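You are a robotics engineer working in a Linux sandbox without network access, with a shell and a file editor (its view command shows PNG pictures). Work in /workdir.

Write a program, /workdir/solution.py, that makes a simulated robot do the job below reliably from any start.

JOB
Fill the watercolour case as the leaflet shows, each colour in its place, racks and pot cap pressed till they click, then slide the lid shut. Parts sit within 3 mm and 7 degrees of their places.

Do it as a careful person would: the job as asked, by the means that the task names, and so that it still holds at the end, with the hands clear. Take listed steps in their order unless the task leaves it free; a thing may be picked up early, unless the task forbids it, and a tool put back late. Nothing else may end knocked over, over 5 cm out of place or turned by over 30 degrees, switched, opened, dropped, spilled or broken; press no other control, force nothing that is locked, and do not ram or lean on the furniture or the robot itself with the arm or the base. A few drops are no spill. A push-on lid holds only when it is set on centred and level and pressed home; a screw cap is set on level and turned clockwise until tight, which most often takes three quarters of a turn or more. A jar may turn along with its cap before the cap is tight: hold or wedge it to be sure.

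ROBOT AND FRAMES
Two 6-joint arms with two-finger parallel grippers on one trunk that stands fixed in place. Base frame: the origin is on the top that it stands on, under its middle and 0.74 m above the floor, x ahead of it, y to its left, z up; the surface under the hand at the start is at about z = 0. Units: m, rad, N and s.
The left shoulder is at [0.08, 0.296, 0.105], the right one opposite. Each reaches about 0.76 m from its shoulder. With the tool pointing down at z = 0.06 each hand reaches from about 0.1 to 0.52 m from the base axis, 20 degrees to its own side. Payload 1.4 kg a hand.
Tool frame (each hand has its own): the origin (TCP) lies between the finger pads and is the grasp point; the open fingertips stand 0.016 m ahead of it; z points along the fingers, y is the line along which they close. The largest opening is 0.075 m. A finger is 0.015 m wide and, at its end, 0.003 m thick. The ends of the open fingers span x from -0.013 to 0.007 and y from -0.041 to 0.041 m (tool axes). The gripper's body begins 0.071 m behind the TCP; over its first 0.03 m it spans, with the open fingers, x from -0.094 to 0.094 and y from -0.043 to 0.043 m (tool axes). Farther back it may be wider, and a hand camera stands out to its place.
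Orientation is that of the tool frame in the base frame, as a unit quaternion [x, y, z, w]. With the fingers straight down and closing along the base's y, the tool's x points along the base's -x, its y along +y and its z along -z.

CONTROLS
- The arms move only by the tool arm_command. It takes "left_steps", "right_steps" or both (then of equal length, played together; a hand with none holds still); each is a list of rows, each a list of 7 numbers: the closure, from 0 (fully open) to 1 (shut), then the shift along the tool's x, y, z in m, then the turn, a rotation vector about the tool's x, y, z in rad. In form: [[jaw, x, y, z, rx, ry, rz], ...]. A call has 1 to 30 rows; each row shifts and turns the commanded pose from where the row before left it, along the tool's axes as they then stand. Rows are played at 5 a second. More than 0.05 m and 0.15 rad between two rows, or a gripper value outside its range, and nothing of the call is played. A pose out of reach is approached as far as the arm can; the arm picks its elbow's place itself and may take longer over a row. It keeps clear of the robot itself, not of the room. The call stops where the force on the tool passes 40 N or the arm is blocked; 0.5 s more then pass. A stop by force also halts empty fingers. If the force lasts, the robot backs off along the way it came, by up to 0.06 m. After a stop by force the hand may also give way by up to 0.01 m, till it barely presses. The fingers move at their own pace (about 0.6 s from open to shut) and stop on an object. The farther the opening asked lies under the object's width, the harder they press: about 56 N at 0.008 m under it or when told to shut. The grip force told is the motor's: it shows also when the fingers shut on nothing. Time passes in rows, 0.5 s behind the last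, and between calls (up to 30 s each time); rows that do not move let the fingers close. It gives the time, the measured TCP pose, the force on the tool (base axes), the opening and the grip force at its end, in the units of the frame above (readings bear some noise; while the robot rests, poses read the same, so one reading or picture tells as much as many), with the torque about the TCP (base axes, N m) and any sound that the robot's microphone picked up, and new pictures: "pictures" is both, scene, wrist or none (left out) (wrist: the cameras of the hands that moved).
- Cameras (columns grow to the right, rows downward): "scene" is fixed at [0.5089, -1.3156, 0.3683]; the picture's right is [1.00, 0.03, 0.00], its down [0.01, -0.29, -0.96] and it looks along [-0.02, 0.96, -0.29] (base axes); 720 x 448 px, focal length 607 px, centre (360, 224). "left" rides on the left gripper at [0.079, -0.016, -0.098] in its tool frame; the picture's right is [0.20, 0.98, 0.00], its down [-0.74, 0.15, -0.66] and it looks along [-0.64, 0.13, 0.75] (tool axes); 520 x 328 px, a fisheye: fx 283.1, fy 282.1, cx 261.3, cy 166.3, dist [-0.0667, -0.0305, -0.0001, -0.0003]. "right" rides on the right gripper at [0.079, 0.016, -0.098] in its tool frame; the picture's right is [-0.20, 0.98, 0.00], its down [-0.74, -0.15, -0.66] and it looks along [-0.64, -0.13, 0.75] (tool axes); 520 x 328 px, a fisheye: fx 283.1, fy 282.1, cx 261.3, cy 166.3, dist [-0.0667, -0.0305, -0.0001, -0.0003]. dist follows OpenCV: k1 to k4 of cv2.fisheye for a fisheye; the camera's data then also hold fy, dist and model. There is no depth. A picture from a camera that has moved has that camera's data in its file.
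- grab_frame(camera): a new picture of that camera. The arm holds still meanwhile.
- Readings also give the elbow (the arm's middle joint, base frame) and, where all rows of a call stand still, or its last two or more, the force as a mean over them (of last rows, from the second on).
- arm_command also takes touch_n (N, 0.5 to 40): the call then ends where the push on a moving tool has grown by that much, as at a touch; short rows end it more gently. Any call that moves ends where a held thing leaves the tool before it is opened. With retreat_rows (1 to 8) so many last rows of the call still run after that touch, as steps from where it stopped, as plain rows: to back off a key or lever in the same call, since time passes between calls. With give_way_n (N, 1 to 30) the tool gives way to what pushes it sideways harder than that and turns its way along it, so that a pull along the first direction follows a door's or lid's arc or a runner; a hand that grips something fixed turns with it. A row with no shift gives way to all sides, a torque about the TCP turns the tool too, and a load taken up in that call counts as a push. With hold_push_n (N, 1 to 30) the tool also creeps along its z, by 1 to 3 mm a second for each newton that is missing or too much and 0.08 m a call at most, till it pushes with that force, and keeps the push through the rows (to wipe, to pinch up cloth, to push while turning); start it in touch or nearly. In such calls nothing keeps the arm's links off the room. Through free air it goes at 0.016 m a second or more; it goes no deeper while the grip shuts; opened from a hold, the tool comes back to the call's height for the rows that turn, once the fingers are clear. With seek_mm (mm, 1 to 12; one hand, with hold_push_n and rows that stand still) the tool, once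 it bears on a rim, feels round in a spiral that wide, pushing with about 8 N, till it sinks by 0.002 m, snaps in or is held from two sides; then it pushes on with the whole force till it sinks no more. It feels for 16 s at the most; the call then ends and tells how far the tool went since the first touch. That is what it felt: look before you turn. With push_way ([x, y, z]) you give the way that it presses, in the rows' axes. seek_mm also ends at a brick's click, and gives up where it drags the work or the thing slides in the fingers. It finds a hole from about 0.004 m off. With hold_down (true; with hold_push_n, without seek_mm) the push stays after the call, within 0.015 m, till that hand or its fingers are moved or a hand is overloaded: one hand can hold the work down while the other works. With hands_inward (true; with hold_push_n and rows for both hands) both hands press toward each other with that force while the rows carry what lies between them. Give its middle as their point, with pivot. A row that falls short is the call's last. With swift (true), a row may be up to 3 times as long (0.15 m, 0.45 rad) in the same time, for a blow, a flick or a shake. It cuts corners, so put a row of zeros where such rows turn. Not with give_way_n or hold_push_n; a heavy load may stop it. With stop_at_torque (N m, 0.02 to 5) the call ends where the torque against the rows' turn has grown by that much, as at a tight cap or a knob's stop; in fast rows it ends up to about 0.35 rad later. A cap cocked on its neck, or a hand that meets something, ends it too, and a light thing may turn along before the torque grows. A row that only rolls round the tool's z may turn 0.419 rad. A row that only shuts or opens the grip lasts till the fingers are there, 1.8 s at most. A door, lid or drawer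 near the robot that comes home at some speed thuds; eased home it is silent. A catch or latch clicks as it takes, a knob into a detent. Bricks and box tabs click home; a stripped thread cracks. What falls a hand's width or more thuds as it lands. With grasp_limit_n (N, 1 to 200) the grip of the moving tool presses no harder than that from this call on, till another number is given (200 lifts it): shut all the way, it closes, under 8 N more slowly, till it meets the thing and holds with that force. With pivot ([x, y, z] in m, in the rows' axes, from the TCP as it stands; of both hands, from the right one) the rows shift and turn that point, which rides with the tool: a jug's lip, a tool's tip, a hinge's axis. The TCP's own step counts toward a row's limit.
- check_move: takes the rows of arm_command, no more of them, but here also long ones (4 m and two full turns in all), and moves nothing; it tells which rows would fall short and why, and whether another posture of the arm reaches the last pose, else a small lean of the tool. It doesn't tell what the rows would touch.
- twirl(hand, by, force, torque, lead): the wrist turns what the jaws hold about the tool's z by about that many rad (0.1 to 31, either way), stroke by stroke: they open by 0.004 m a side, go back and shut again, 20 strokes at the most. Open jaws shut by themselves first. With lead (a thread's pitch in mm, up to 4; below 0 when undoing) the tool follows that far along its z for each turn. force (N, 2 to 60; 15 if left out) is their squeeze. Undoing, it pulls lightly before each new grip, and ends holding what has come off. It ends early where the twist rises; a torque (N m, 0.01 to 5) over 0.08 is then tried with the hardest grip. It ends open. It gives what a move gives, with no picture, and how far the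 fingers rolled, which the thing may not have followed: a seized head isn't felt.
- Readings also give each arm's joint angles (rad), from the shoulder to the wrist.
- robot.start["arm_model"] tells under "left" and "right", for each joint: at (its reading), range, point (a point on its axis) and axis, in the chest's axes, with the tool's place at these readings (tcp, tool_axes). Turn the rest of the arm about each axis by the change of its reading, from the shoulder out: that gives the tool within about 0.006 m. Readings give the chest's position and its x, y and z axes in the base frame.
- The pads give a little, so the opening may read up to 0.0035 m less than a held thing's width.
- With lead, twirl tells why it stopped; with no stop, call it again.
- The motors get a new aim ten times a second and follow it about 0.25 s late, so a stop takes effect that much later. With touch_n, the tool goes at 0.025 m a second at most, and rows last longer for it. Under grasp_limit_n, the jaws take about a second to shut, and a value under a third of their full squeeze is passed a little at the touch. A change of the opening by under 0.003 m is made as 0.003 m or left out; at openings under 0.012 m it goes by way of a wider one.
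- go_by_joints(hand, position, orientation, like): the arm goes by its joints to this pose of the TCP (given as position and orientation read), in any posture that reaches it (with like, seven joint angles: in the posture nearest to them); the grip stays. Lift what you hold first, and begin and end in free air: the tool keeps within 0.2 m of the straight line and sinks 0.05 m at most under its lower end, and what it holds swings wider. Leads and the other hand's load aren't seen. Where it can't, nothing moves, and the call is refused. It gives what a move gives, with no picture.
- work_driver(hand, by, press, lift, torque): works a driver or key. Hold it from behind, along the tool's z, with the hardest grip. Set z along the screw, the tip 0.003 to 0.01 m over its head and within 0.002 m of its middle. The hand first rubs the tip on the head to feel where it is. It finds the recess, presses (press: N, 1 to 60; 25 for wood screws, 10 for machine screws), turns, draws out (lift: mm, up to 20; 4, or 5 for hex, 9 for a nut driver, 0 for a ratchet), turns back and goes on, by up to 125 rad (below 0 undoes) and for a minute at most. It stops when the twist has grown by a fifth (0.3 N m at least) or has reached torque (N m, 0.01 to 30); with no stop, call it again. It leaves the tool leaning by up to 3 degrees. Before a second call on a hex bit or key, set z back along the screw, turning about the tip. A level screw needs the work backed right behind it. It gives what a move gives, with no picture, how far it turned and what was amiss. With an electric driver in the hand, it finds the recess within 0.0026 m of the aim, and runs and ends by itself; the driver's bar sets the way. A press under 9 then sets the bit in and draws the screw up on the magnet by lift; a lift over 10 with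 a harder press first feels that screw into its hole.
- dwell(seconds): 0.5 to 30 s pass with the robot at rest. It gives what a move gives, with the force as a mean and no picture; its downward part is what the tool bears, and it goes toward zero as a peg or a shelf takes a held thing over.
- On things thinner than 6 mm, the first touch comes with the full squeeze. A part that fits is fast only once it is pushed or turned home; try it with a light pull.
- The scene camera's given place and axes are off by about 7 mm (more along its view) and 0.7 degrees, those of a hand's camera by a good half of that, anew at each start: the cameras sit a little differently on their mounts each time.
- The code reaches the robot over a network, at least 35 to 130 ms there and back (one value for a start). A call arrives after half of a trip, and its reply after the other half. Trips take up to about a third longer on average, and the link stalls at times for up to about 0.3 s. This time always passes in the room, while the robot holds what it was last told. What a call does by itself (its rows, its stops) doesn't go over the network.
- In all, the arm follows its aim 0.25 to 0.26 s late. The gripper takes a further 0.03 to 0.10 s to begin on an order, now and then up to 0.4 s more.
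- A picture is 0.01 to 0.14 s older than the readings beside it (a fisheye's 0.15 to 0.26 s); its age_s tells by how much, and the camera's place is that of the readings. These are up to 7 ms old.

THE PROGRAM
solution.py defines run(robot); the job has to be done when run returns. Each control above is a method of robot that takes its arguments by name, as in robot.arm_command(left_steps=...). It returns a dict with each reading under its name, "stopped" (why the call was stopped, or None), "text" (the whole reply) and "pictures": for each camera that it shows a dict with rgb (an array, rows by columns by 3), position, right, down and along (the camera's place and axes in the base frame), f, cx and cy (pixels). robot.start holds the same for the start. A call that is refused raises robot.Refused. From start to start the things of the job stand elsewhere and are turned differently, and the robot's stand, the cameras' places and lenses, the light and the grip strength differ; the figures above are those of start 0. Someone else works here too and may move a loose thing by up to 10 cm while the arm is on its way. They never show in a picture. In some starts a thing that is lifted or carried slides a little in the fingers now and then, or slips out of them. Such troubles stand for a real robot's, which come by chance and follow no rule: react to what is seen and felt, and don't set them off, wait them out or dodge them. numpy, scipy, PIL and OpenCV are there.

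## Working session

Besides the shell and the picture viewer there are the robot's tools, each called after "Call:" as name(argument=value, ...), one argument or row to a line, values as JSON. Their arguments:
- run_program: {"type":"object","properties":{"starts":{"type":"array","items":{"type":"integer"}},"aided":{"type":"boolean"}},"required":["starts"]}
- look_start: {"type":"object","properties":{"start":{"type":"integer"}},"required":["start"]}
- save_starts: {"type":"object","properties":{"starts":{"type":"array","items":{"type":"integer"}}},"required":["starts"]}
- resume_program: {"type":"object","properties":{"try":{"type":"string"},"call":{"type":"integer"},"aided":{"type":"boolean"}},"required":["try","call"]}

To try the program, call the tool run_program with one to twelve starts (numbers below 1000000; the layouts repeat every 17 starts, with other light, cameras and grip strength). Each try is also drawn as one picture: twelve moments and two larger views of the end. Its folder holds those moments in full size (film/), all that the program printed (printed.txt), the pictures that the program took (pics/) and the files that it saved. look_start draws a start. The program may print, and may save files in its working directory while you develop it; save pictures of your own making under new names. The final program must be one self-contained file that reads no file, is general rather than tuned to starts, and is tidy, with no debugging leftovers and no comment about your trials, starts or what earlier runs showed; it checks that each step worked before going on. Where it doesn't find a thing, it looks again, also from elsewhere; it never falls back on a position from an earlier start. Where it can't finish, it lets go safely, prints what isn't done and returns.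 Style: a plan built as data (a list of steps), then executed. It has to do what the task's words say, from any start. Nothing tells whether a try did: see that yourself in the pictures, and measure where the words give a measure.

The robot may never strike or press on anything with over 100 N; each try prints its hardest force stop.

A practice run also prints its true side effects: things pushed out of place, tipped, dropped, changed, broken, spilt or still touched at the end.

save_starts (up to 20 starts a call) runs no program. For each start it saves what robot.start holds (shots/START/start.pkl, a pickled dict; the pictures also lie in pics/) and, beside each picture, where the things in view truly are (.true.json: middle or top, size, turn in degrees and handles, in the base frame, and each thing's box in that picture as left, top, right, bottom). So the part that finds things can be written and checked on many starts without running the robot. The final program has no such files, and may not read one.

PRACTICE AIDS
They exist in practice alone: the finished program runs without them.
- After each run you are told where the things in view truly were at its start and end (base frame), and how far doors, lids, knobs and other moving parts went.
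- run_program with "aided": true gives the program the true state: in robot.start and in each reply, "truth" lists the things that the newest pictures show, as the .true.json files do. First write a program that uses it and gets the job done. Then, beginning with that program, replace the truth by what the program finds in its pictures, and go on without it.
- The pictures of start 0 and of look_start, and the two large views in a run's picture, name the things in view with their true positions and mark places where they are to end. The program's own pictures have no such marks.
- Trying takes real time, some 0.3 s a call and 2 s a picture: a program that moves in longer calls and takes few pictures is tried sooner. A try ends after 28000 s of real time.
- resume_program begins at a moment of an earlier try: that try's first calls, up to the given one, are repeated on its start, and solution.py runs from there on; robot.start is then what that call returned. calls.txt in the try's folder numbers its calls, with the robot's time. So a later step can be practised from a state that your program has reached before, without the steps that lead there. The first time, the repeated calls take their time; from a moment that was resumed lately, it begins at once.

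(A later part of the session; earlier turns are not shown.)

```bash
cd /workdir && cat src/f_parts.py src/g_room.py src/h_survey.py
```

```text
# ---------------------------------------------------------------- the parts and how to find them

# Tones on a scale on which the table has TABLE_TONE.
TABLE_TONE, WHITE = 12, {None: (15.5, 15.3, 15.5)}
PAINTS = {"yellow": (17.3, 16, 8.1), "orange": (17.1, 12.1, 7.2), "red": (14.7, 8.2, 8.4), "pink": (17.1, 13, 15),
          "purple": (11.5, 8.9, 13.2), "blue": (8, 9.8, 15.4), "teal": (7.8, 13.8, 14.5), "green": (8.6, 13.1, 8.3),
          "brown": (11.4, 9.4, 8.1), "black": (8.6, 8.5, 8.5)}
TOP_TONES = {"rack": (13.9, 13.8, 14.1), "well": (13.2, 13.1, 13.2), "pot": (11.9, 12, 12.3),
             "cap": (7.5, 9.6, 13.8), "brush": (13, 8.3, 8.5)}


def unlike(tone, colour):
    """The squared distance of a tone from a colour, in units of what shade and glare do to it."""
    seen, wanted = np.log(tone), np.log(colour)
    light = seen.mean(-1) - wanted.mean()
    hue = wanted - wanted.mean()
    off = seen - wanted - light[..., None]
    paler = off @ unit(hue)
    return (light / 0.13) ** 2 + (paler / (0.03 + 0.22 * norm(hue))) ** 2 + (norm(off) ** 2 - paler ** 2) / 0.035 ** 2


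def upright(x, y, z):
    return (-x, -y, 0), (x, y, z)


class Kind:
    """A sort of part: its wire, its boxes in mm, the turns that leave it the same and the ways it can lie."""

    def __init__(self, name, count, wire, boxes, symmetry, turns=(), patch=None, propped=0):
        self.name, self.count, self.wire, self.boxes, self.symmetry = name, count, wire, boxes, symmetry
        self.patch = patch          # where its paint shows, in mm: half length, half width, height
        self.propped = propped      # how high over the board it is laid out
        self.round = len(symmetry) > 2 and symmetry[1, 2, 2] == 1
        low, high = MM * np.array(boxes[0])
        self.middle, self.half = (low + high) / 2, (high - low) / 2
        self.corners = MM * np.vstack([box_corners(*box) for box in boxes])
        self.surface = np.c_[(*combinations(*(np.linspace(a, b, np.clip(int((b - a) / 0.001), 2, 45)) for a, b in zip(low, high))),)]
        self.surface = self.surface[box_distance(self.surface, low, high) > -1e-6]
        if self.round:
            self.surface = self.surface[norm(self.surface[:, :2]) <= high[0]]
        self.rim = np.vstack([ring(high[0] / MM, z, ANY) if self.round else loop(rectangle(*high[:2] / MM, z), ANY, 5)
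                              for z in (low[2] / MM, high[2] / MM)])[:, :3]
        self.rests = [shift(z=-apply(turn @ pose(-self.middle), self.corners)[:, 2].min()) @ turn @ pose(-self.middle)
                      for turn in (np.eye(4), *turns)]
        radius = self.half.min()
        centres = combinations(*(np.linspace(a + radius, b - radius, 1 + int(np.ceil((b - a - 2 * radius) / 0.03 - 1e-6)))
                                 for a, b in zip(low, high)))
        self.balls = np.c_[(*centres, np.full(len(centres[0]), radius))]

    def upper_wire(self, eye, up=UP):
        """The wire without the low edges of a tall part, which a seat may hide."""
        wire = self.wire(eye, up)
        return wire[wire[:, 2] > self.middle[2] + 0.002] if self.half[2] > 0.006 and up[2] > 0.7 else wire


HALF_TURN, ALL_ROUND = np.array([0, np.pi]), np.arange(24) * 15 * DEG
ON_SIDE, ON_END, OVER = rot_y(np.pi / 2), rot_x(np.pi / 2), rot_y(np.pi)
PAN_KIND = Kind("pan", 10, pan_wire, [upright(10, 15, 14)], rot_z(HALF_TURN), (ON_SIDE, ON_END, OVER), (6, 10, 13))
RACK_KIND = Kind("rack", 2, rack_wire, [upright(*RACK)], rot_z(HALF_TURN))
WELL_KIND = Kind("well", 2, well_wire, [upright(16, 16, 17)], rot_z(ALL_ROUND), (ON_SIDE,))
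POT_KIND = Kind("pot", 1, pot_wire, [upright(19, 19, 24)], rot_z(ALL_ROUND), (ON_SIDE,))
CAP_KIND = Kind("cap", 1, cap_wire, [upright(CAP[0], *CAP)], rot_z(ALL_ROUND), (), (11, 11, 10))
BRUSH_KIND = Kind("brush", 1, brush_wire, [((-80, -4.5, -4.5), (80, 4.5, 4.5))], rot_x(ALL_ROUND), (), (35, 1, 3), 7.5)
LID_KIND = Kind("lid", 1, lid_wire, [upright(*LID), upright(*HANDLE)], rot_z(HALF_TURN), propped=7)
KINDS = (LID_KIND, RACK_KIND, BRUSH_KIND, CAP_KIND, WELL_KIND, POT_KIND, PAN_KIND)


@dataclass(eq=False)
class Part:
    kind: Kind
    T: np.ndarray
    score: float = 0.0
    tone: np.ndarray = None
    colour: str = None          # of a pan's paint, once that has been seen
    seat: np.ndarray = None     # its pose in the case, once it is there

    @property
    def middle(self):
        return apply(self.T, self.kind.middle)

    def overlaps(self, other):
        return any(box_distance(apply(inv(a.T), b.middle) - a.kind.middle, -a.kind.half, a.kind.half) < 0.9 * b.kind.half[:2].min()
                   for a, b in ((self, other), (other, self)))


def paint_at(view, kind, T):
    """The tone of a part's paint if it lies at T, or None where that doesn't show."""
    if kind.patch is None:
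        return None
    if kind is not BRUSH_KIND and apply(inv(T), view.eye)[2] < MM * kind.patch[2] + 0.2 * norm(view.eye - T[:3, 3]):
        return None
    x, y = combinations(np.linspace(-1, 1, 5), np.linspace(-1, 1, 5))
    pixels = view.project(apply(T, MM * np.c_[x, y, 1 + 0 * x] * kind.patch))
    shown = view.sees(pixels)
    return np.median(sample(view.tone, pixels[shown]), 0) if shown.sum() > 5 else None


class Mosaic:
    """Several views merged into a plan of the edges that lie at a height over the ground."""
    STEP, WAYS = 0.0015, 12

    def __init__(self, views, ground, low, high, height):
        x, y = np.meshgrid(*(np.arange(a, b, self.STEP) for a, b in zip(low, high)))
        self.points = np.dstack([x, y, ground(np.dstack([x, y, 0 * x]), 0.01) + height])
        edges, self.seen = np.zeros(x.shape + (2,), np.float32), np.zeros(x.shape, np.float32)
        for view in views:
            rows, columns = np.nonzero(worth(view, self.points[::8, ::8]) > 0.01)
            if len(rows) == 0:
                continue
            window = tuple(slice(max(0, 8 * i.min() - 8), 8 * i.max() + 8) for i in (rows, columns))
            weight = cv2.erode(np.float32(worth(view, self.points[window])), np.ones((3, 3)))
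            plan = sample(view.tone, view.project(self.points[window]))
            gx, gy = (cv2.Sobel(plan, cv2.CV_32F, *order, scale=1 / 8) for order in ((1, 0), (0, 1)))
            tensor = np.dstack([(gx * gx - gy * gy).mean(2), 2 * (gx * gy).mean(2), (gx * gx + gy * gy).mean(2)])
            tensor = cv2.GaussianBlur(tensor, (0, 0), 0.9)
            edges[window] += tensor[..., :2] * (weight / (tensor[..., 2] + 0.16 ** 2))[..., None]
            self.seen[window] += weight
        edges /= self.seen[..., None] + 0.01
        angles = 2 * np.pi * np.arange(self.WAYS) / self.WAYS
        self.maps = [np.pad(edges @ np.float32([-np.cos(a), -np.sin(a)]), 100) for a in angles]

    def peaks(self, wire, period):
        """The level poses that best fit a wire seen from above, the best first."""
        wire = wire[np.linspace(0, len(wire) - 1, min(len(wire), 56)).astype(int)]
        height, width = self.seen.shape
        best, turn = np.full((height, width), -1, np.float32), np.zeros((height, width))
        for yaw in np.arange(0, period + 1e-6, np.clip(0.003 / norm(wire[:, :2]).max(), 0.035, 0.17)):
            spots = np.round(apply(rot_z(yaw), wire[:, :3]) / self.STEP).astype(int) + 100
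            ways = np.round((np.arctan2(wire[:, 4], wire[:, 3]) + yaw) * self.WAYS / np.pi).astype(int) % self.WAYS
            total = np.zeros((height, width), np.float32)
            for (u, v, _), way in zip(spots, ways):
                total += self.maps[way][v:v + height, u:u + width]
            turn[total > best] = yaw
            np.maximum(best, total, out=best)
        best /= len(wire)
        rows, columns = np.nonzero((best == cv2.dilate(best, np.ones((9, 9)))) & (best > 0.17))
        found = sorted(zip(best[rows, columns], rows, columns), reverse=True)[:80]
        return [pose(self.points[r, c]) @ rot_z(turn[r, c]) for _, r, c in found]


# ---------------------------------------------------------------- the room and ways through it

WALL = 0.17
SLATS = [((13, y - 4, 0), (113, y + 4, 14)) for y in (75, -75)]
BRUSH_RESTS = [((a, y - 3, 0), (b, y + 3, top)) for y in (55, -48) for a, b, top in ((-57, -53, 20), (-53, -43, 13.5), (-43, -39, 20))]
FORKS = [((x - 3, -7.5, 0), (x + 3, 7.5, 34)) for x in (-110, 26.5)]
PARKED = np.array([0, -0.75, 2.15, 1.2, 0, 0])
HEADROOM = 0.02


def posture(reach, height, tilt):
    """The angles that hold the tool so far out and up, tilted outward by so many degrees."""
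    return inverse(0.105 * UP, shift(reach, 0, height) @ rot_y(-tilt * DEG) @ DOWN)


def lifted(arm, q, height):
    """Angles near q that hold the tool about that much higher."""
    J = jacobian(arm.root, q, forward(arm.root, q)[:3, 3]) * np.array([1, 1, 1, 0.15, 0.15, 0.15])[:, None]
    return q + J.T @ np.linalg.solve(J @ J.T + 0.0005 * np.eye(6), np.r_[height * UP, 0, 0, 0])


class Room:
    """What is known to stand where, and how clear of it an arm stays."""

    def __init__(self, arms, bench):
        self.arms, self.bench = arms, bench
        self.leaflet, self.leaflet_doubt = bench, (0.035, 0.15)
        self.boards, self.case, self.parts = [], None, []

    def other(self, arm):
        return self.arms[1 - self.arms.index(arm)]

    def look(self, arm):
        return arm.look(np.vstack([MAST_BALLS, arm_balls(arm.root, arm.q)[0], self.other(arm).balls()]))

    def put_case(self, T):
        self.case.T = level(T)
        for part in self.parts:
            if part.seat is not None:
                part.T = self.case.T @ part.seat

    def ground(self, points, soft=0.001, grow=0.0):
        """The height of the table or board under points."""
        half = MM * np.array(BOARD_SIZE) + grow
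        beside = [box_distance(apply(inv(board.T), points)[..., :2], -half, half) for board in self.boards]
        return MM * BOARD_HEIGHT * ramp(np.min(beside, 0), soft, -soft)

    def furniture(self):
        """The boards and the case as boxes: a pose, and a low and a high corner in mm."""
        if self.case is None:
            return [(self.bench, (-600, -750, 0), (0, 750, CASE_HEIGHT))]
        return ([(board.T, *upright(*BOARD_SIZE, BOARD_HEIGHT)) for board in self.boards]
                + [(self.boards[1].T, *box) for box in SLATS + BRUSH_RESTS]
                + [(self.case.T, *box) for box in CASE_WALLS + FORKS])

    def settled(self, kind, T, grow=0.0):
        """The pose in which a part comes to rest if let down from the level pose T, with its supports grown a little."""
        points = apply(T, kind.surface)
        points = points[points[:, 2] < points[:, 2].min() + 0.0008]
        support = np.zeros(len(points))
        for place, low, high in self.furniture():
            if high[2] != 20 or kind is not BRUSH_KIND:
                over = box_distance(apply(inv(place), points)[:, :2], MM * np.array(low[:2]), MM * np.array(high[:2])) < grow
                support[over] = np.maximum(support[over], MM * high[2])
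        middle, slope = apply(T, kind.middle), np.zeros(2)
        for step in (0.07, 0.012, 0.002):
            slopes = slope + step * np.c_[(*combinations(around(6, 1), around(6, 1)),)]
            lifts = (support - points[:, 2] - slopes @ (points - middle)[:, :2].T).max(1)
            best = (lifts + 0.0005 * norm(slopes)).argmin()
            slope = slopes[best]
        return pose(middle + lifts[best] * UP) @ rot((slope[1], -slope[0], 0)) @ pose(-middle) @ T

    def boxes(self, skip=()):
        return self.furniture() + [(part.T, *box) for part in self.parts if part not in skip for box in part.kind.boxes]

    def low_gap(self, balls, boxes):
        """The gap between balls and the table with these boxes on it, as far as it is small."""
        gaps = balls[..., 2] - balls[..., 3]
        low = gaps < MM * CASE_HEIGHT + 2 * HEADROOM
        near, least = balls[low], gaps[low]
        for T, *corners in boxes if len(near) else ():
            corners = MM * np.array(corners)
            centre, size = apply(T, corners.mean(0)), norm(corners[1] - corners[0]) / 2 + 2 * HEADROOM
            close = norm(near[:, :2] - centre[:2]) - near[:, 3] < size
            gap = box_distance(apply(inv(T), near[close, :3]), *corners) - near[close, 3]
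            least[close] = np.minimum(least[close], gap)
        gaps[low] = least
        return gaps.min(-1)

    def high_gap(self, balls):
        """The gap between balls and the leaflet, the wall and the camera mast."""
        x, y, z = np.moveaxis(apply(inv(self.leaflet), balls[..., :3]), -1, 0)
        (back, top), (depth, width) = MM * np.array(LEAFLET_TOP), self.leaflet_doubt
        leaflet = np.max([(z * back - x * top) / np.hypot(back, top) - depth, np.abs(y) - MM * LEAFLET_WIDTH - width, z - top - depth], 0)
        wall = WALL - apply(inv(self.bench), balls[..., :3])[..., 0]
        return np.minimum((np.minimum(leaflet, wall) - balls[..., 3]).min(-1), ball_gap(balls, MAST_BALLS))

    def clearance(self, arm, q, gap, load=None, boxes=None, planning=False):
        """How clear of everything an arm is at each of the angles q, with load as balls in the tool frame."""
        upper, fore, tool = arm_balls(arm.root, q)
        balls = hand_balls(arm.side, gap) if load is None else np.vstack([load, hand_balls(arm.side, gap)])
        hand = placed(tool, balls)
        whole = np.concatenate([hand[..., ::2, :], hand[..., -1:, :], fore, upper[..., 3:, :]], -2)
        other = self.other(arm)
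        other = other.outline(self.parked(other) if planning else other.q)
        return np.min([self.low_gap(np.concatenate([hand, fore[..., -2:, :]], -2), self.boxes([arm.held]) if boxes is None else boxes),
                       self.high_gap(whole), ball_gap(whole, other) - 0.008,
                       2 * arm.self_gap(q, gap), 0.7 * arm.slack(q)], 0)

    def route(self, arm, goal):
        """Angles that lead to goal with headroom, which is less only near the ends; short steps where it is small."""
        start, random = arm.q, np.random.default_rng(0)
        load = None if arm.held is None else placed(arm.hold, arm.held.kind.balls)
        gap = max(arm.gap, arm.opening)
        boxes = self.boxes([arm.held]) + [(self.bench, (-600, -750, 0), (0, 750, CASE_HEIGHT - 15))]    # the case may be anywhere

        def paced(vias):
            path = [start, *vias, goal]
            legs = [np.linspace(a, b, 3 + int(40 * np.abs(a - b) @ (0.7, 0.6, 0.5, 0.3, 0.3, 0.15))) for a, b in zip(path, path[1:])]
            q = np.vstack(legs)
            if arm.slack(q).min() < min(0.01, arm.slack(start)):
                return None
            gaps = self.clearance(arm, q, gap, load, boxes)
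            needed = [gaps[end] - 0.002 + 0.03 * np.abs(q - q[end]).max(1) for end in (0, -1)]
            if np.any(gaps < np.minimum(np.min(needed, 0), HEADROOM)):
                return None
            poses = forward(arm.root, q)
            steps = between(poses[:-1], poses[1:])
            lengths = np.max([norm(steps[:, :3]), 0.3 * norm(steps[:, 3:]), 0.3 * np.abs(np.diff(q, axis=0)).max(1)], 0)
            rows = np.r_[0, np.cumsum(lengths / np.clip(0.8 * gaps[1:], 0.01, 0.037))]
            return np.transpose([np.interp(np.linspace(0, rows[-1], int(rows[-1]) + 2)[1:], rows, angles) for angles in q.T])

        def folded(q, like):
            return np.r_[q[0], like[1:5], q[5]]

        tries = [[]]
        for height in (0.02, 0.045, 0.08, 0.13):
            a, b = lifted(arm, start, height), lifted(arm, goal, height)
            tries += [[a], [b], [a, b]]
        for like in (posture(0.3, 0.17, 8), posture(0.17, 0.16, 5), PARKED):
            for ends in ((start, goal), (lifted(arm, start, 0.06), lifted(arm, goal, 0.06))):
                a, b = (folded(q, like) for q in ends)
                tries += [[ends[0], *vias, ends[1]] for vias in ([a], [b], [a, b])]
        for count in [1] * 30 + [2] * 90:
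            yaws = random.uniform(min(start[0], goal[0]) - 0.6, max(start[0], goal[0]) + 0.6, count)
            tries.append([np.r_[yaw, random.choice([PARKED, posture(random.uniform(0.16, 0.4), 0.17, 8)])[1:5],
                                random.choice([start[5], goal[5], random.uniform(-2, 2)])] for yaw in yaws])
        for vias in tries:
            if (path := paced(vias)) is not None:
                return path
        raise Trouble(f"the {arm.name} arm has no free way")

    def travel(self, arm, goal, **options):
        arm.follow(self.route(arm, goal), **options)

    def parked(self, arm):
        """The angles that fold an arm over its base, turned away from the other one if there is room."""
        goals = PARKED + np.outer(arm.side * np.array([1.4, 1.7, 1.1, 2, 0.7, 2.3, 0.3, 0, -0.4, -0.8]), np.eye(6)[0])
        return goals[np.argmax([min(self.high_gap(arm.outline(q)), HEADROOM) for q in goals])]


# ---------------------------------------------------------------- looking over the bench

VIEWPOINTS = np.array([posture(*place) + (yaw * DEG, 0, 0, 0, 0, roll * DEG)
                       for place in ((0.16, 0.16, 5), (0.28, 0.17, 8), (0.40, 0.17, 12), (0.48, 0.17, 27), (0.55, 0.15, 38))
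                       for yaw in range(-140, 141, 10) for roll in (0, 80, -80)])


def scan(room, arm, points, least, gaps=None):
    """Take pictures until one more would show fewer than least points that need it."""
    choices = VIEWPOINTS[room.clearance(arm, VIEWPOINTS, FULL_GAP) > HEADROOM]
    shown = []
    for arm.probe.T in forward(arm.root, choices) @ arm.mount:
        rays = arm.probe.eye - points
        shown.append(arm.probe.sees(arm.probe.project(points)) * ramp(norm(rays), 0.46, 0.38) * ramp(unit(rays)[:, 2], 0.55, 0.68))
    need, shown, chosen, views = np.ones(len(points)), np.array(shown), [], []
    while np.minimum(shown, need).sum(1).max() >= least:
        best = np.minimum(shown, need).sum(1).argmax()
        chosen.append(best)
        need, shown[best] = np.maximum(need - 0.75 * shown[best], 0), 0
    while chosen:
        chosen.sort(key=lambda k: np.abs((choices[k] - arm.q) * (2, 1, 1, 1, 1, 0.7)).max())
        arm.opening = gaps[len(views) % len(gaps)] if gaps else arm.opening
        try:
            way = room.route(arm, choices[chosen.pop(0)])
        except Trouble:
            continue
        arm.follow(way, still=2)
        views.append(room.look(arm))
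    return views


def bench_points(room):
    """Points all over the part of the table where things may lie."""
    x, y = combinations(np.arange(-0.54, 0.05, 0.03), np.arange(-0.51, 0.52, 0.03))
    points = apply(room.bench, np.c_[x, y, 0.01 + 0 * x])[(x < 0) | (np.abs(y) > 0.22)]
    reach = np.min([norm(points[:, :2] - arm.root[:2]) for arm in room.arms], 0)
    return points[(reach > 0.06) & (reach < 0.8) & (norm(points[:, :2]) > 0.07)]


def showing(views, point, least=0.0):
    """The views that show a point, the best first."""
    return sorted((view for view in views if worth(view, point) > least), key=lambda view: -worth(view, point))


def calibrate(room, views):
    """Work out the arms' errors and where the boards, the case and the leaflet stand."""
    calibration = Calibration(room.arms)
    room.boards = [calibration.add(Landmark(room.bench @ place, board_outline, board_wire)) for place in BOARD_PLACES]

    def refine(landmarks, *passes):
        for coarse in passes:
            for view in views:
                view.arm.locate(view)
                for landmark in landmarks:
                    calibration.sight(view, landmark, coarse)
            calibration.solve(5)
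        for view in views:
            view.arm.locate(view)
            view.arm.mask(view)

    for arm in room.arms:
        own = [view for view in views if view.arm is arm]
        if own:
            arm.gain = grey_gain(np.vstack([view.rgb for view in own]), np.vstack([~view.blocked for view in own]))
        for view in own[:6]:
            arm.locate(view)
            calibration.sight(view, None)
            calibration.solve(1)
    refine([])
    refine(room.boards, True, True)
    T = find_case(views, room.bench)
    if T is None:
        raise Trouble("the case was not found")
    room.case = calibration.add(Landmark(T, case_outline, case_wire, (0.02, 0.02, 0.1)))
    refine(room.boards + [room.case], True, True)
    room.case.T = calibration.guesses[-1] = open_end(room.case.T, views)
    refine(room.boards + [room.case], False, False)
    T = find_leaflet(views, room.bench)
    if T is not None:
        room.leaflet, room.leaflet_doubt = T, (0.005, 0.005)
    return calibration


def open_end(T, views):
    """Of a pose of the case and the same turned end for end, the one that fits the pictures."""
    def agreement(T):
        fits = [fit(view, case_wire, T, (0.003,) * 3 + (0.01,) * 3) for view in showing(views, T[:3, 3])[:5]]
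        return sum(found.score * found.count for found in fits)
    return max(T, T @ rot_z(np.pi), key=agreement)
```

```bash
cd /workdir && cat src/i_find.py src/j_grasps.py src/j_slides.py
```

```text
# ---------------------------------------------------------------- finding the parts

VIEW_NOISE = np.diag([0.001, 0.001, 0.0004, 0.004, 0.004, 0.01]) ** 2
PLAN_HEIGHTS = MM * np.array([11, 15.5, 22, 30])


def top_tone(view, kind, T):
    """The tone of the middle of a part's upper face, on the scale of the ground round it; None if hidden."""
    top = np.abs(T[2, :3]) > 0.7
    spots = np.c_[(*combinations(*([np.sign(T[2, k])] if top[k] else np.linspace(-0.55, 0.55, 5) for k in range(3))),)]
    middle = kind.middle - (0.02, 0, 0) * np.array(kind is BRUSH_KIND)
    face = view.project(apply(T, middle + spots * kind.half))
    ground = view.project(apply(T, middle) * (1, 1, 0) + ring(38, 0, ANY)[:, :3])
    face, ground = (sample(view.tone, pixels)[view.sees(pixels)] for pixels in (face, ground))
    return TABLE_TONE * np.median(face, 0) / np.median(ground.max(1)) if len(face) > 8 < len(ground) else None


def examine(kind, T, views, spread, reaches=(9, 6, 4, 2.5)):
    """A part as fitted near T in several views, scored by how well they bear it out."""
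    doubt, scores, weights, tones = np.diag(np.square(spread)), [], [], []
    for view in views:
        found = fit(view, kind.wire, T, doubt + VIEW_NOISE, reaches, paint_at(view, kind, T))
        share = found.count / len(kind.wire(apply(inv(T), view.eye), T[2, :3]))
        if share < 0.3:
            continue
        scores.append(found.score)
        weights.append(share ** 2 * (0.05 + worth(view, apply(T, kind.middle))))
        tones.append(top_tone(view, kind, found.T))
        if found.score > 0.3:
            T = nudge(T, doubt @ np.linalg.solve(doubt + VIEW_NOISE, between(T, found.T)))
            doubt = np.linalg.inv(np.linalg.inv(doubt) + np.linalg.solve(np.eye(6) + found.info @ VIEW_NOISE, found.info))
    tones = [tone for tone in tones if tone is not None]
    return Part(kind, T, np.dot(scores, weights) / (sum(weights) + 0.02), np.median(tones, 0) if tones else None)


def best_views(views, kind, T, count=3):
    corners = apply(T, np.vstack([kind.corners[:8], kind.middle]))
    worths = [worth(view, corners).mean() * view.sees(view.project(corners)).mean() ** 2 for view in views]
    return [views[k] for k in np.argsort(worths)[::-1][:count] if worths[k] > 0.15 * max(worths)]


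def resting_part(room, kind, T, views):
    """The part that lies at about the level pose T, flat or leaning on an edge."""
    guesses = [room.settled(kind, T, grow) for grow in (0.002, -0.002)]
    views, parts = best_views(views, kind, guesses[0]), []
    for guess in guesses[:1 + (norm(between(*guesses)[3:]) > 0.05)]:
        spread = (0.003, 0.003, 0.0003, 0.008, 0.008, min(0.1, 0.003 / kind.half.max()))
        if kind is LID_KIND or norm(between(T, guess)[3:]) > 0.03:
            spread = np.maximum(spread, (0, 0, 0.0015, 0.04, 0.04, 0))
        parts.append(examine(kind, guess, views, spread))
    return parts[-1] if parts[-1].score > parts[0].score + 0.04 else parts[0]


def merit(part):
    """A part's score, less for a wrong colour; this also names the paint of a pan."""
    if part.kind is LID_KIND:
        return part.score
    if part.tone is None:
        return part.score - 0.15
    tones = {None: TOP_TONES.get(part.kind.name)}
    if part.kind is PAN_KIND:
        tones = PAINTS if part.T[2, 2] > 0.7 else WHITE
    part.colour = min(tones, key=lambda name: unlike(part.tone, tones[name]))
    return part.score - 0.02 * max(0, unlike(part.tone, tones[part.colour]) - 4)


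def candidates(room, views, kind, rest, plan_at):
    """Level poses at which a part may lie one way up, the likeliest first."""
    if kind is BRUSH_KIND:
        def red(tone):
            return ramp(np.log(tone[..., 0] / tone[..., 1:].max(-1)), 0.12, 0.25) * ramp(tone[..., 1] / tone[..., 2], 1.12, 1.06)
        return [T @ rot_z(end) @ shift(-MM * (BRUSH_BUTT + BRUSH_NECK) / 2) @ rest
                for T, length, width in blobs(views, red, room.bench, 0.016, 0.002, 1) if length > 0.04 > 2 * width for end in HALF_TURN]
    wire = kind.wire(apply(inv(rest), 9 * UP), rest[2, :3])
    wire = np.c_[apply(rest, wire[:, :3]), wire[:, 3:6] @ rest[:3, :3].T]
    plan = plan_at(PLAN_HEIGHTS[np.abs(PLAN_HEIGHTS - np.median(wire[:, 2]) - MM * kind.propped).argmin()])
    standing = abs(rest[2, 2]) > 0.9
    return [level(T) @ rot_z(end) @ rest for T in plan.peaks(wire, 0 if kind.round and standing else np.pi)
            for end in HALF_TURN[:2 - standing]]


def find_parts(room, views, points):
    """Add to the room's parts those missing ones that the views show among the points."""
    plan_at = cache(lambda height: Mosaic(views, room.ground, points[:, :2].min(0), points[:, :2].max(0), height))

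    def vacant(part):
        return not any(part.overlaps(other) or part.colour and part.colour == other.colour
                       for other in room.parts if other.kind is not LID_KIND)

    for kind in KINDS:
        def missing():
            return kind.count - sum(part.kind is kind for part in room.parts)

        found = []
        for rest in kind.rests if missing() else ():
            places = [T for T in candidates(room, views, kind, rest, plan_at) if vacant(Part(kind, T))]
            found += [resting_part(room, kind, T, views) for T in places[:2 * missing() + 8]]
            for part in sorted(found, key=merit, reverse=True):
                least = 0.62 if part.T[2, 2] < 0.7 else 0.5 if rest is kind.rests[-1] else 0.57
                if missing() and merit(part) > least and vacant(part):
                    room.parts.append(part)
            if not missing():
                break


# ---------------------------------------------------------------- choosing grasps

HOVER, SPARE = 0.055, 0.014


@dataclass(eq=False)
class Grasp:
    T: np.ndarray       # the tool in the part's frame as it takes hold
    shut: np.ndarray    # the same once the fingers have shut and lined the part up
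    opening: float
    width: float
    cost: float         # of taking the part so
    fitting: float      # the cost of leading it into its seat so


def across(centre, lever, width, swings, turn=np.eye(4), most=30, skews=(0,), cost=0.0):
    """Grasps that close along the y axis of turn, swung about it from straight down and skewed; in mm and degrees."""
    poses = turn @ rot_y(np.multiply(swings, DEG)) @ DOWN
    poses[:, :3, 3] = MM * (centre - poses[:, :3, 2] * lever)
    grasps = []
    for T, swing in zip(poses @ pose(-PAD), swings):
        for skew in skews if abs(swing) < 55 else (0,):
            askew = pose(MM * np.array(centre)) @ rot_z(skew * DEG) @ pose(-MM * np.array(centre))
            grasps.append(Grasp(askew @ T, T, MM * (width + 0.2 * abs(skew)) + SPARE, MM * width,
                                cost + abs(skew) / 20, (swing / 15) ** 2 if abs(swing) <= most else np.inf))
    return grasps


def by_the_rim(radius, height, wall):
    """Slanting grasps of a cup's near wall, for one that is too far away to be taken across."""
    grasps = []
    for tilt, end in zip(*combinations(np.array([35, 45, 52, 58]) * DEG, HALF_TURN)):
        opening = height * np.sin(tilt) + 6
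        T = shift(0, -MM * radius, 0.004) @ rot_x(tilt) @ shift(0, MM * opening / 2, 0.016)
        shut = shift(0, MM * (wall / 2 - radius), MM * 0.4 * height + 0.016)
        grasps.append(Grasp(T @ rot_z(end) @ DOWN, shut @ rot_z(end) @ DOWN, MM * opening, MM * wall, 2, np.inf))
    return grasps


ROUND_ABOUT, FROM_ABOVE, ASKEW = np.arange(-180, 180, 7.5), np.arange(-52.5, 53, 7.5), (0, -12, 12, -24, 24)
GRASPS = {
    "pan": across((0, 0, 7), (5, 9, 4), 30, ROUND_ABOUT, skews=ASKEW) + across((0, 0, 7), (5, 9, 2), 20, ROUND_ABOUT, rot_z(np.pi / 2), -1),
    "rack": across((0, 0, 5), (0, 0, 2.5), 37, FROM_ABOVE, skews=ASKEW[:3]),
    "well": across((0, 0, 8.5), (0, 0, 5), 32, ROUND_ABOUT) + by_the_rim(16, 17, 2.5),
    "pot": across((0, 0, 12), (0, 0, 6), 38, ROUND_ABOUT) + by_the_rim(19, 24, 1.5),
    "cap": across((0, 0, 4.5), (0, 0, 1), 43, FROM_ABOVE),
    "brush": [grasp for end in HALF_TURN for x in (0, -25, 25, -70)
              for grasp in across((x, 0, 0), (0, 0, 0), 9, FROM_ABOVE, rot_z(end), 30 if abs(x) < 30 else -1, cost=abs(x) / 50)],
    "lid": across((0, 0, 12), (0, 0, 1), 14, FROM_ABOVE, skews=ASKEW[:3]),
}


def hover(T, height=HOVER):
    """The pose that a tool pose is approached from."""
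    return pose(height * unit(UP - T[..., :3, 2])) @ T


def grasp_costs(room, arm, part, T, boxes, taking, snug=0.0):
    """For each grasp of a part at T, how awkward it is (infinite: impossible) and which of its equal poses is best."""
    grasps = GRASPS[part.kind.name]
    openings = np.array([grasp.opening - snug for grasp in grasps])[:, None]
    tools = (T @ part.kind.symmetry) @ np.array([grasp.T if taking else grasp.shut for grasp in grasps])[:, None]
    q = inverse(arm.root, np.array([tools, hover(tools, HOVER / 3), hover(tools)]))
    slack = arm.slack(q).min(0)
    tilt = np.arccos(np.clip(-tools[..., 2, 2], -1, 1))
    costs = np.full(slack.shape, np.inf)
    for opening in np.unique(openings):
        chosen = (slack > 0.02) & (tilt < 65 * DEG) & (openings == opening)
        if chosen.any():
            gaps = room.clearance(arm, q[:, chosen], opening, None, boxes, planning=True)
            gaps = np.minimum(gaps[0] + 0.002, gaps[1:].min(0))
            costs[chosen] = np.where(gaps > 0.002, ramp(gaps, 0.006, 0.002), np.inf)
    costs += (tilt / (45 * DEG)) ** 2 + 0.6 * ramp(slack, 0.25, 0.02) + np.array([grasp.cost for grasp in grasps])[:, None] * taking
    costs += 0.03 * np.nan_to_num(np.abs(q[0, ..., 5]) + 3 * np.abs(q[0, ..., 4]))
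    return costs.min(1), costs.argmin(1)


def free_spots(room, part, arms):
    """A few places on even ground, clear of other things, that the arms reach with ease."""
    points = bench_points(room) * (1, 1, 0)
    points = points[apply(inv(room.bench), points)[:, 0] > -0.5]
    points[:, 2] = room.ground(points)
    size = norm(part.kind.half[:2])
    rim = points[:, None] + ring(size / MM + 12, 0, ANY, count=16)[:, :3]
    balls = np.c_[points + 0.03 * UP, np.full(len(points), 0.001)][:, None]
    gaps = [room.high_gap(balls) - 0.03] + [norm(points[:, :2] - arm.root[:2]) - 0.1 for arm in room.arms]
    gaps += [box_distance(apply(inv(T), points)[:, :2], MM * np.array(low[:2]), MM * np.array(high[:2])) - 0.0005 * high[2]
             for T, low, high in room.boxes([part]) if high[2] != BOARD_HEIGHT]
    cramped = 3 * ramp(np.min(gaps, 0) - size, 0.04, 0.005) + 3 * (np.ptp(room.ground(rim), axis=1) > 0)
    reaches = [np.abs(norm(points[:, :2] - arm.root[:2]) - 0.33) for arm in arms]
    spots = []
    for reach in reaches * 2 + [np.max(reaches, 0)] * 2:
        costs = cramped + 8 * reach + norm(points - part.middle) + sum(2 * ramp(norm(points - spot), 0.15, 0.05) for spot in spots)
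        if cramped[costs.argmin()] < 3:
            spots.append(points[costs.argmin()])
    return spots


@dataclass
class Move:
    arm: Arm
    grasp: Grasp
    start: np.ndarray       # of the part's equal poses at either end, those that the grasp goes with
    end: np.ndarray
    last: bool              # whether it ends in the seat


def first_move(room, arms, part, seat, beneath=()):
    """The first of the easiest moves, with regrasps where needed, that take a part to a seat (None: upright anywhere)."""
    kind, grasps = part.kind, GRASPS[part.kind.name]

    def options(T, taking, skip=(), snug=0.0):
        boxes = room.boxes([part, *skip])
        return [T, *map(np.array, zip(*(grasp_costs(room, arm, part, T, boxes, taking, snug) for arm in arms)))]

    def price(a, b):
        return 1.5 + (a[1] + b[1]).min()

    here, goals = options(part.T, True), []
    if seat is not None:
        goals = [options(seat, False, beneath, 0.004)]
        goals[0][1] = 2 * goals[0][1] + [grasp.fitting for grasp in grasps]
    ways = [(price(here, goal), goal) for goal in goals]
    if np.isfinite(here[1]).any() and min([cost for cost, _ in ways], default=np.inf) > 3.5:
        yaws = [0] if kind.round else np.arange(0, (2 if kind is BRUSH_KIND else 1) * np.pi, np.pi / 4)
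        places = [pose(spot) @ rot_z(yaw) for spot in free_spots(room, part, arms) for yaw in yaws]
        stands = [options(place @ kind.rests[0], False) for place in places]
        onward = [min((price(options(stand[0], True), goal) for goal in goals), default=0) for stand in stands]
        ways += [(price(here, stand) + cost, stand) for stand, cost in zip(stands, onward)]
        if not any(np.isfinite(cost) for cost, _ in ways):
            sides = [options(place @ rot_z(end) @ rest, False) for place in places for end in HALF_TURN for rest in kind.rests[1:2]]
            ways += [(price(here, side) + min(price(side, stand) + cost for stand, cost in zip(stands, onward)), side)
                     for side in stands + sides]
    cost, there = min(ways, key=lambda way: way[0], default=(np.inf, None))
    if not np.isfinite(cost):
        return None
    best = np.unravel_index((here[1] + there[1]).argmin(), here[1].shape)
    start, end = (T @ kind.symmetry[which[best]] for T, _, which in (here, there))
    move = Move(arms[best[0]], grasps[best[1]], start, end, any(there is goal for goal in goals))
    move.cost = cost
    return move


# ---------------------------------------------------------------- making room for the lid

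CASE_RIM = loop(rectangle(CASE_LENGTH, CASE_WIDTH, 0), ANY, 12)[:, :3]
CASE_GRASPS = [grasp for end in HALF_TURN
               for centre, width, yaw in [((x, y, 37), 10, 0) for x in (-90, -45, 0, 45) for y in (70, -70)] + [((-124, 0, 37), 8, np.pi / 2)]
               for grasp in across(centre, (0, 0, 0), width, (0, -15, 15, -30, 30), rot_z(yaw + end))]
NOSE_UP = 5 * DEG


def lid_at(x, y=0.0, z=0.0, pitch=0.0):
    """The lid in the case, its leading edge so many mm beside and over the grooves' floor."""
    return shift(MM * x, MM * y, MM * (GROOVE[0] + z)) @ rot_y(pitch) @ shift(MM * LID[0])


def plan_gap(room, poses, outline, boxes):
    """Seen from above, how far an outline at each pose stays from boxes, the robot, the leaflet and the table's edge."""
    depth, width = np.array(room.leaflet_doubt) / MM
    boxes = boxes + [(pose(arm.root), *upright(*FOOT / MM)) for arm in room.arms] + [(np.eye(4), *upright(70, 70, 0))]
    boxes.append((room.leaflet, (-depth, -LEAFLET_WIDTH - width, 0), (300, LEAFLET_WIDTH + width, 0)))
    gaps, size = np.full(len(poses), 0.03), norm(outline).max() + 0.03
    for T, low, high, sign in [(*box, 1) for box in boxes] + [(room.bench, (-550, -700), (WALL / MM, 700), -1)]:
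        def gap(points):
            return sign * box_distance(points[..., :2], MM * np.array(low[:2]), MM * np.array(high[:2]))
        near = (gaps > -0.01) & (gap(apply(inv(T), poses[:, :3, 3])) < size)
        gaps[near] = np.minimum(gaps[near], gap(apply(inv(T) @ poses[near], outline)).min(-1))
    return gaps


def case_gap(room, poses):
    loose = [(part.T, *part.kind.boxes[0]) for part in room.parts if part.seat is None]
    return plan_gap(room, poses, CASE_RIM, room.furniture()[:2] + loose)


def entry_costs(room, arm, poses):
    """How awkward it is to slide the lid in with the case at each pose; best is straight away from the arm's base."""
    hold = shift(z=0.012) @ rot_z(np.pi) @ rot_y(np.array([-15, -15, -35]) * DEG) @ DOWN @ pose(-PAD)
    tools = poses[:, None] @ np.array([lid_at(x) for x in (CASE_LENGTH + 10, 0, -INNER_LENGTH)]) @ hold
    out = tools[:, 0, :2, 3] - arm.root[:2]
    askew = np.arccos(np.clip(-(unit(out) * poses[:, :2, 0]).sum(-1), -1, 1))
    costs = (askew / (25 * DEG)) ** 2 + ((norm(out) - 0.3) / 0.12) ** 2
    q = inverse(arm.root, tools)
    chosen = (costs < 12) & (arm.slack(q).min(1) > 0.05)
    rests = [(room.boards[1].T, *box) for box in BRUSH_RESTS]
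    gaps = np.minimum(plan_gap(room, poses[chosen] @ lid_at(CASE_LENGTH + 10), CASE_RIM, rests),
                      room.clearance(arm, q[chosen], 0.03, None, [], planning=True).min(1))
    costs[chosen] += np.where(gaps > 0.005, 2 * ramp(gaps, 0.025, 0.005), np.inf)
    return np.where(chosen, costs, np.inf)


def slide(*poses):
    """Level poses in small steps through some others."""
    path = [poses[0]]
    for a, b in zip(poses, poses[1:]):
        step = between(a, b)
        path += [nudge(a, share * step) for share in np.linspace(0, 1, 2 + int(norm(step[:3]) / 0.012 + abs(step[5]) / 0.09))[1:]]


def case_path(room, arms):
    """The arm that is to slide the lid in, and a free way for the case to where it can."""
    start = room.case.T
    places = room.bench @ flat(*combinations(np.arange(-0.46, -0.08, 0.02), around(0.6, 0.02), np.arange(0, 360, 7.5) * DEG))
    places = places[norm(places[:, :3, 3] - start[:3, 3]) < 0.45]
    places = np.concatenate([[start], places[case_gap(room, places) > 0.012]])
    steps = between(start, places)
    efforts = 4 * norm(steps[:, :3]) + 0.4 * np.abs(steps[:, 5]) + 1.5 * (norm(steps) > 1e-6)
    costs = np.array([entry_costs(room, arm, places) for arm in arms]) + efforts
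    hubs = room.bench @ pose([(-0.2, 0, 0), (-0.27, 0, 0), (-0.35, 0, 0), (-0.43, 0, 0)])
    least = min(case_gap(room, places[:1])[0] - 0.002, 0.006)
    for index in np.argsort(costs, None)[:300]:
        hand, place = np.unravel_index(index, costs.shape)
        goal = places[place]
        for vias in [[]] + [[level(pose(hub[:3, 3], T[:3, :3])) for T in (start, goal)] for hub in hubs]:
            path = slide(start, *vias, goal)
            if np.isfinite(costs[hand, place]) and case_gap(room, path).min() > least:
                return arms[hand], path if place else path[:0]
    raise Trouble("there is no room for the lid")


def case_grasp(room, arms, path):
    """The arm and the grasp of a wall that take the case farthest along a path, and how far."""
    tools, options = path[:, None] @ np.array([grasp.T for grasp in CASE_GRASPS]), []
    for arm in arms:
        first = inverse(arm.root, np.array([tools[0], hover(tools[0])]))
        free = room.clearance(arm, first, 0.024, planning=True).min(0) > 0.003
        able = free & (room.clearance(arm, inverse(arm.root, np.array([tools, hover(tools)])), 0.024, None, [], planning=True).min(0) > 0.012)
        for grasp, count, T in zip(CASE_GRASPS, np.cumprod(able, 0).sum(0), tools[0]):
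            options.append((count - grasp.fitting / 4 - 10 * abs(grasp.T[0, 3]) - 3 * norm(T[:3, 3] - arm.root), count, arm, grasp))
    return max(options, key=lambda option: option[0])[1:]
```

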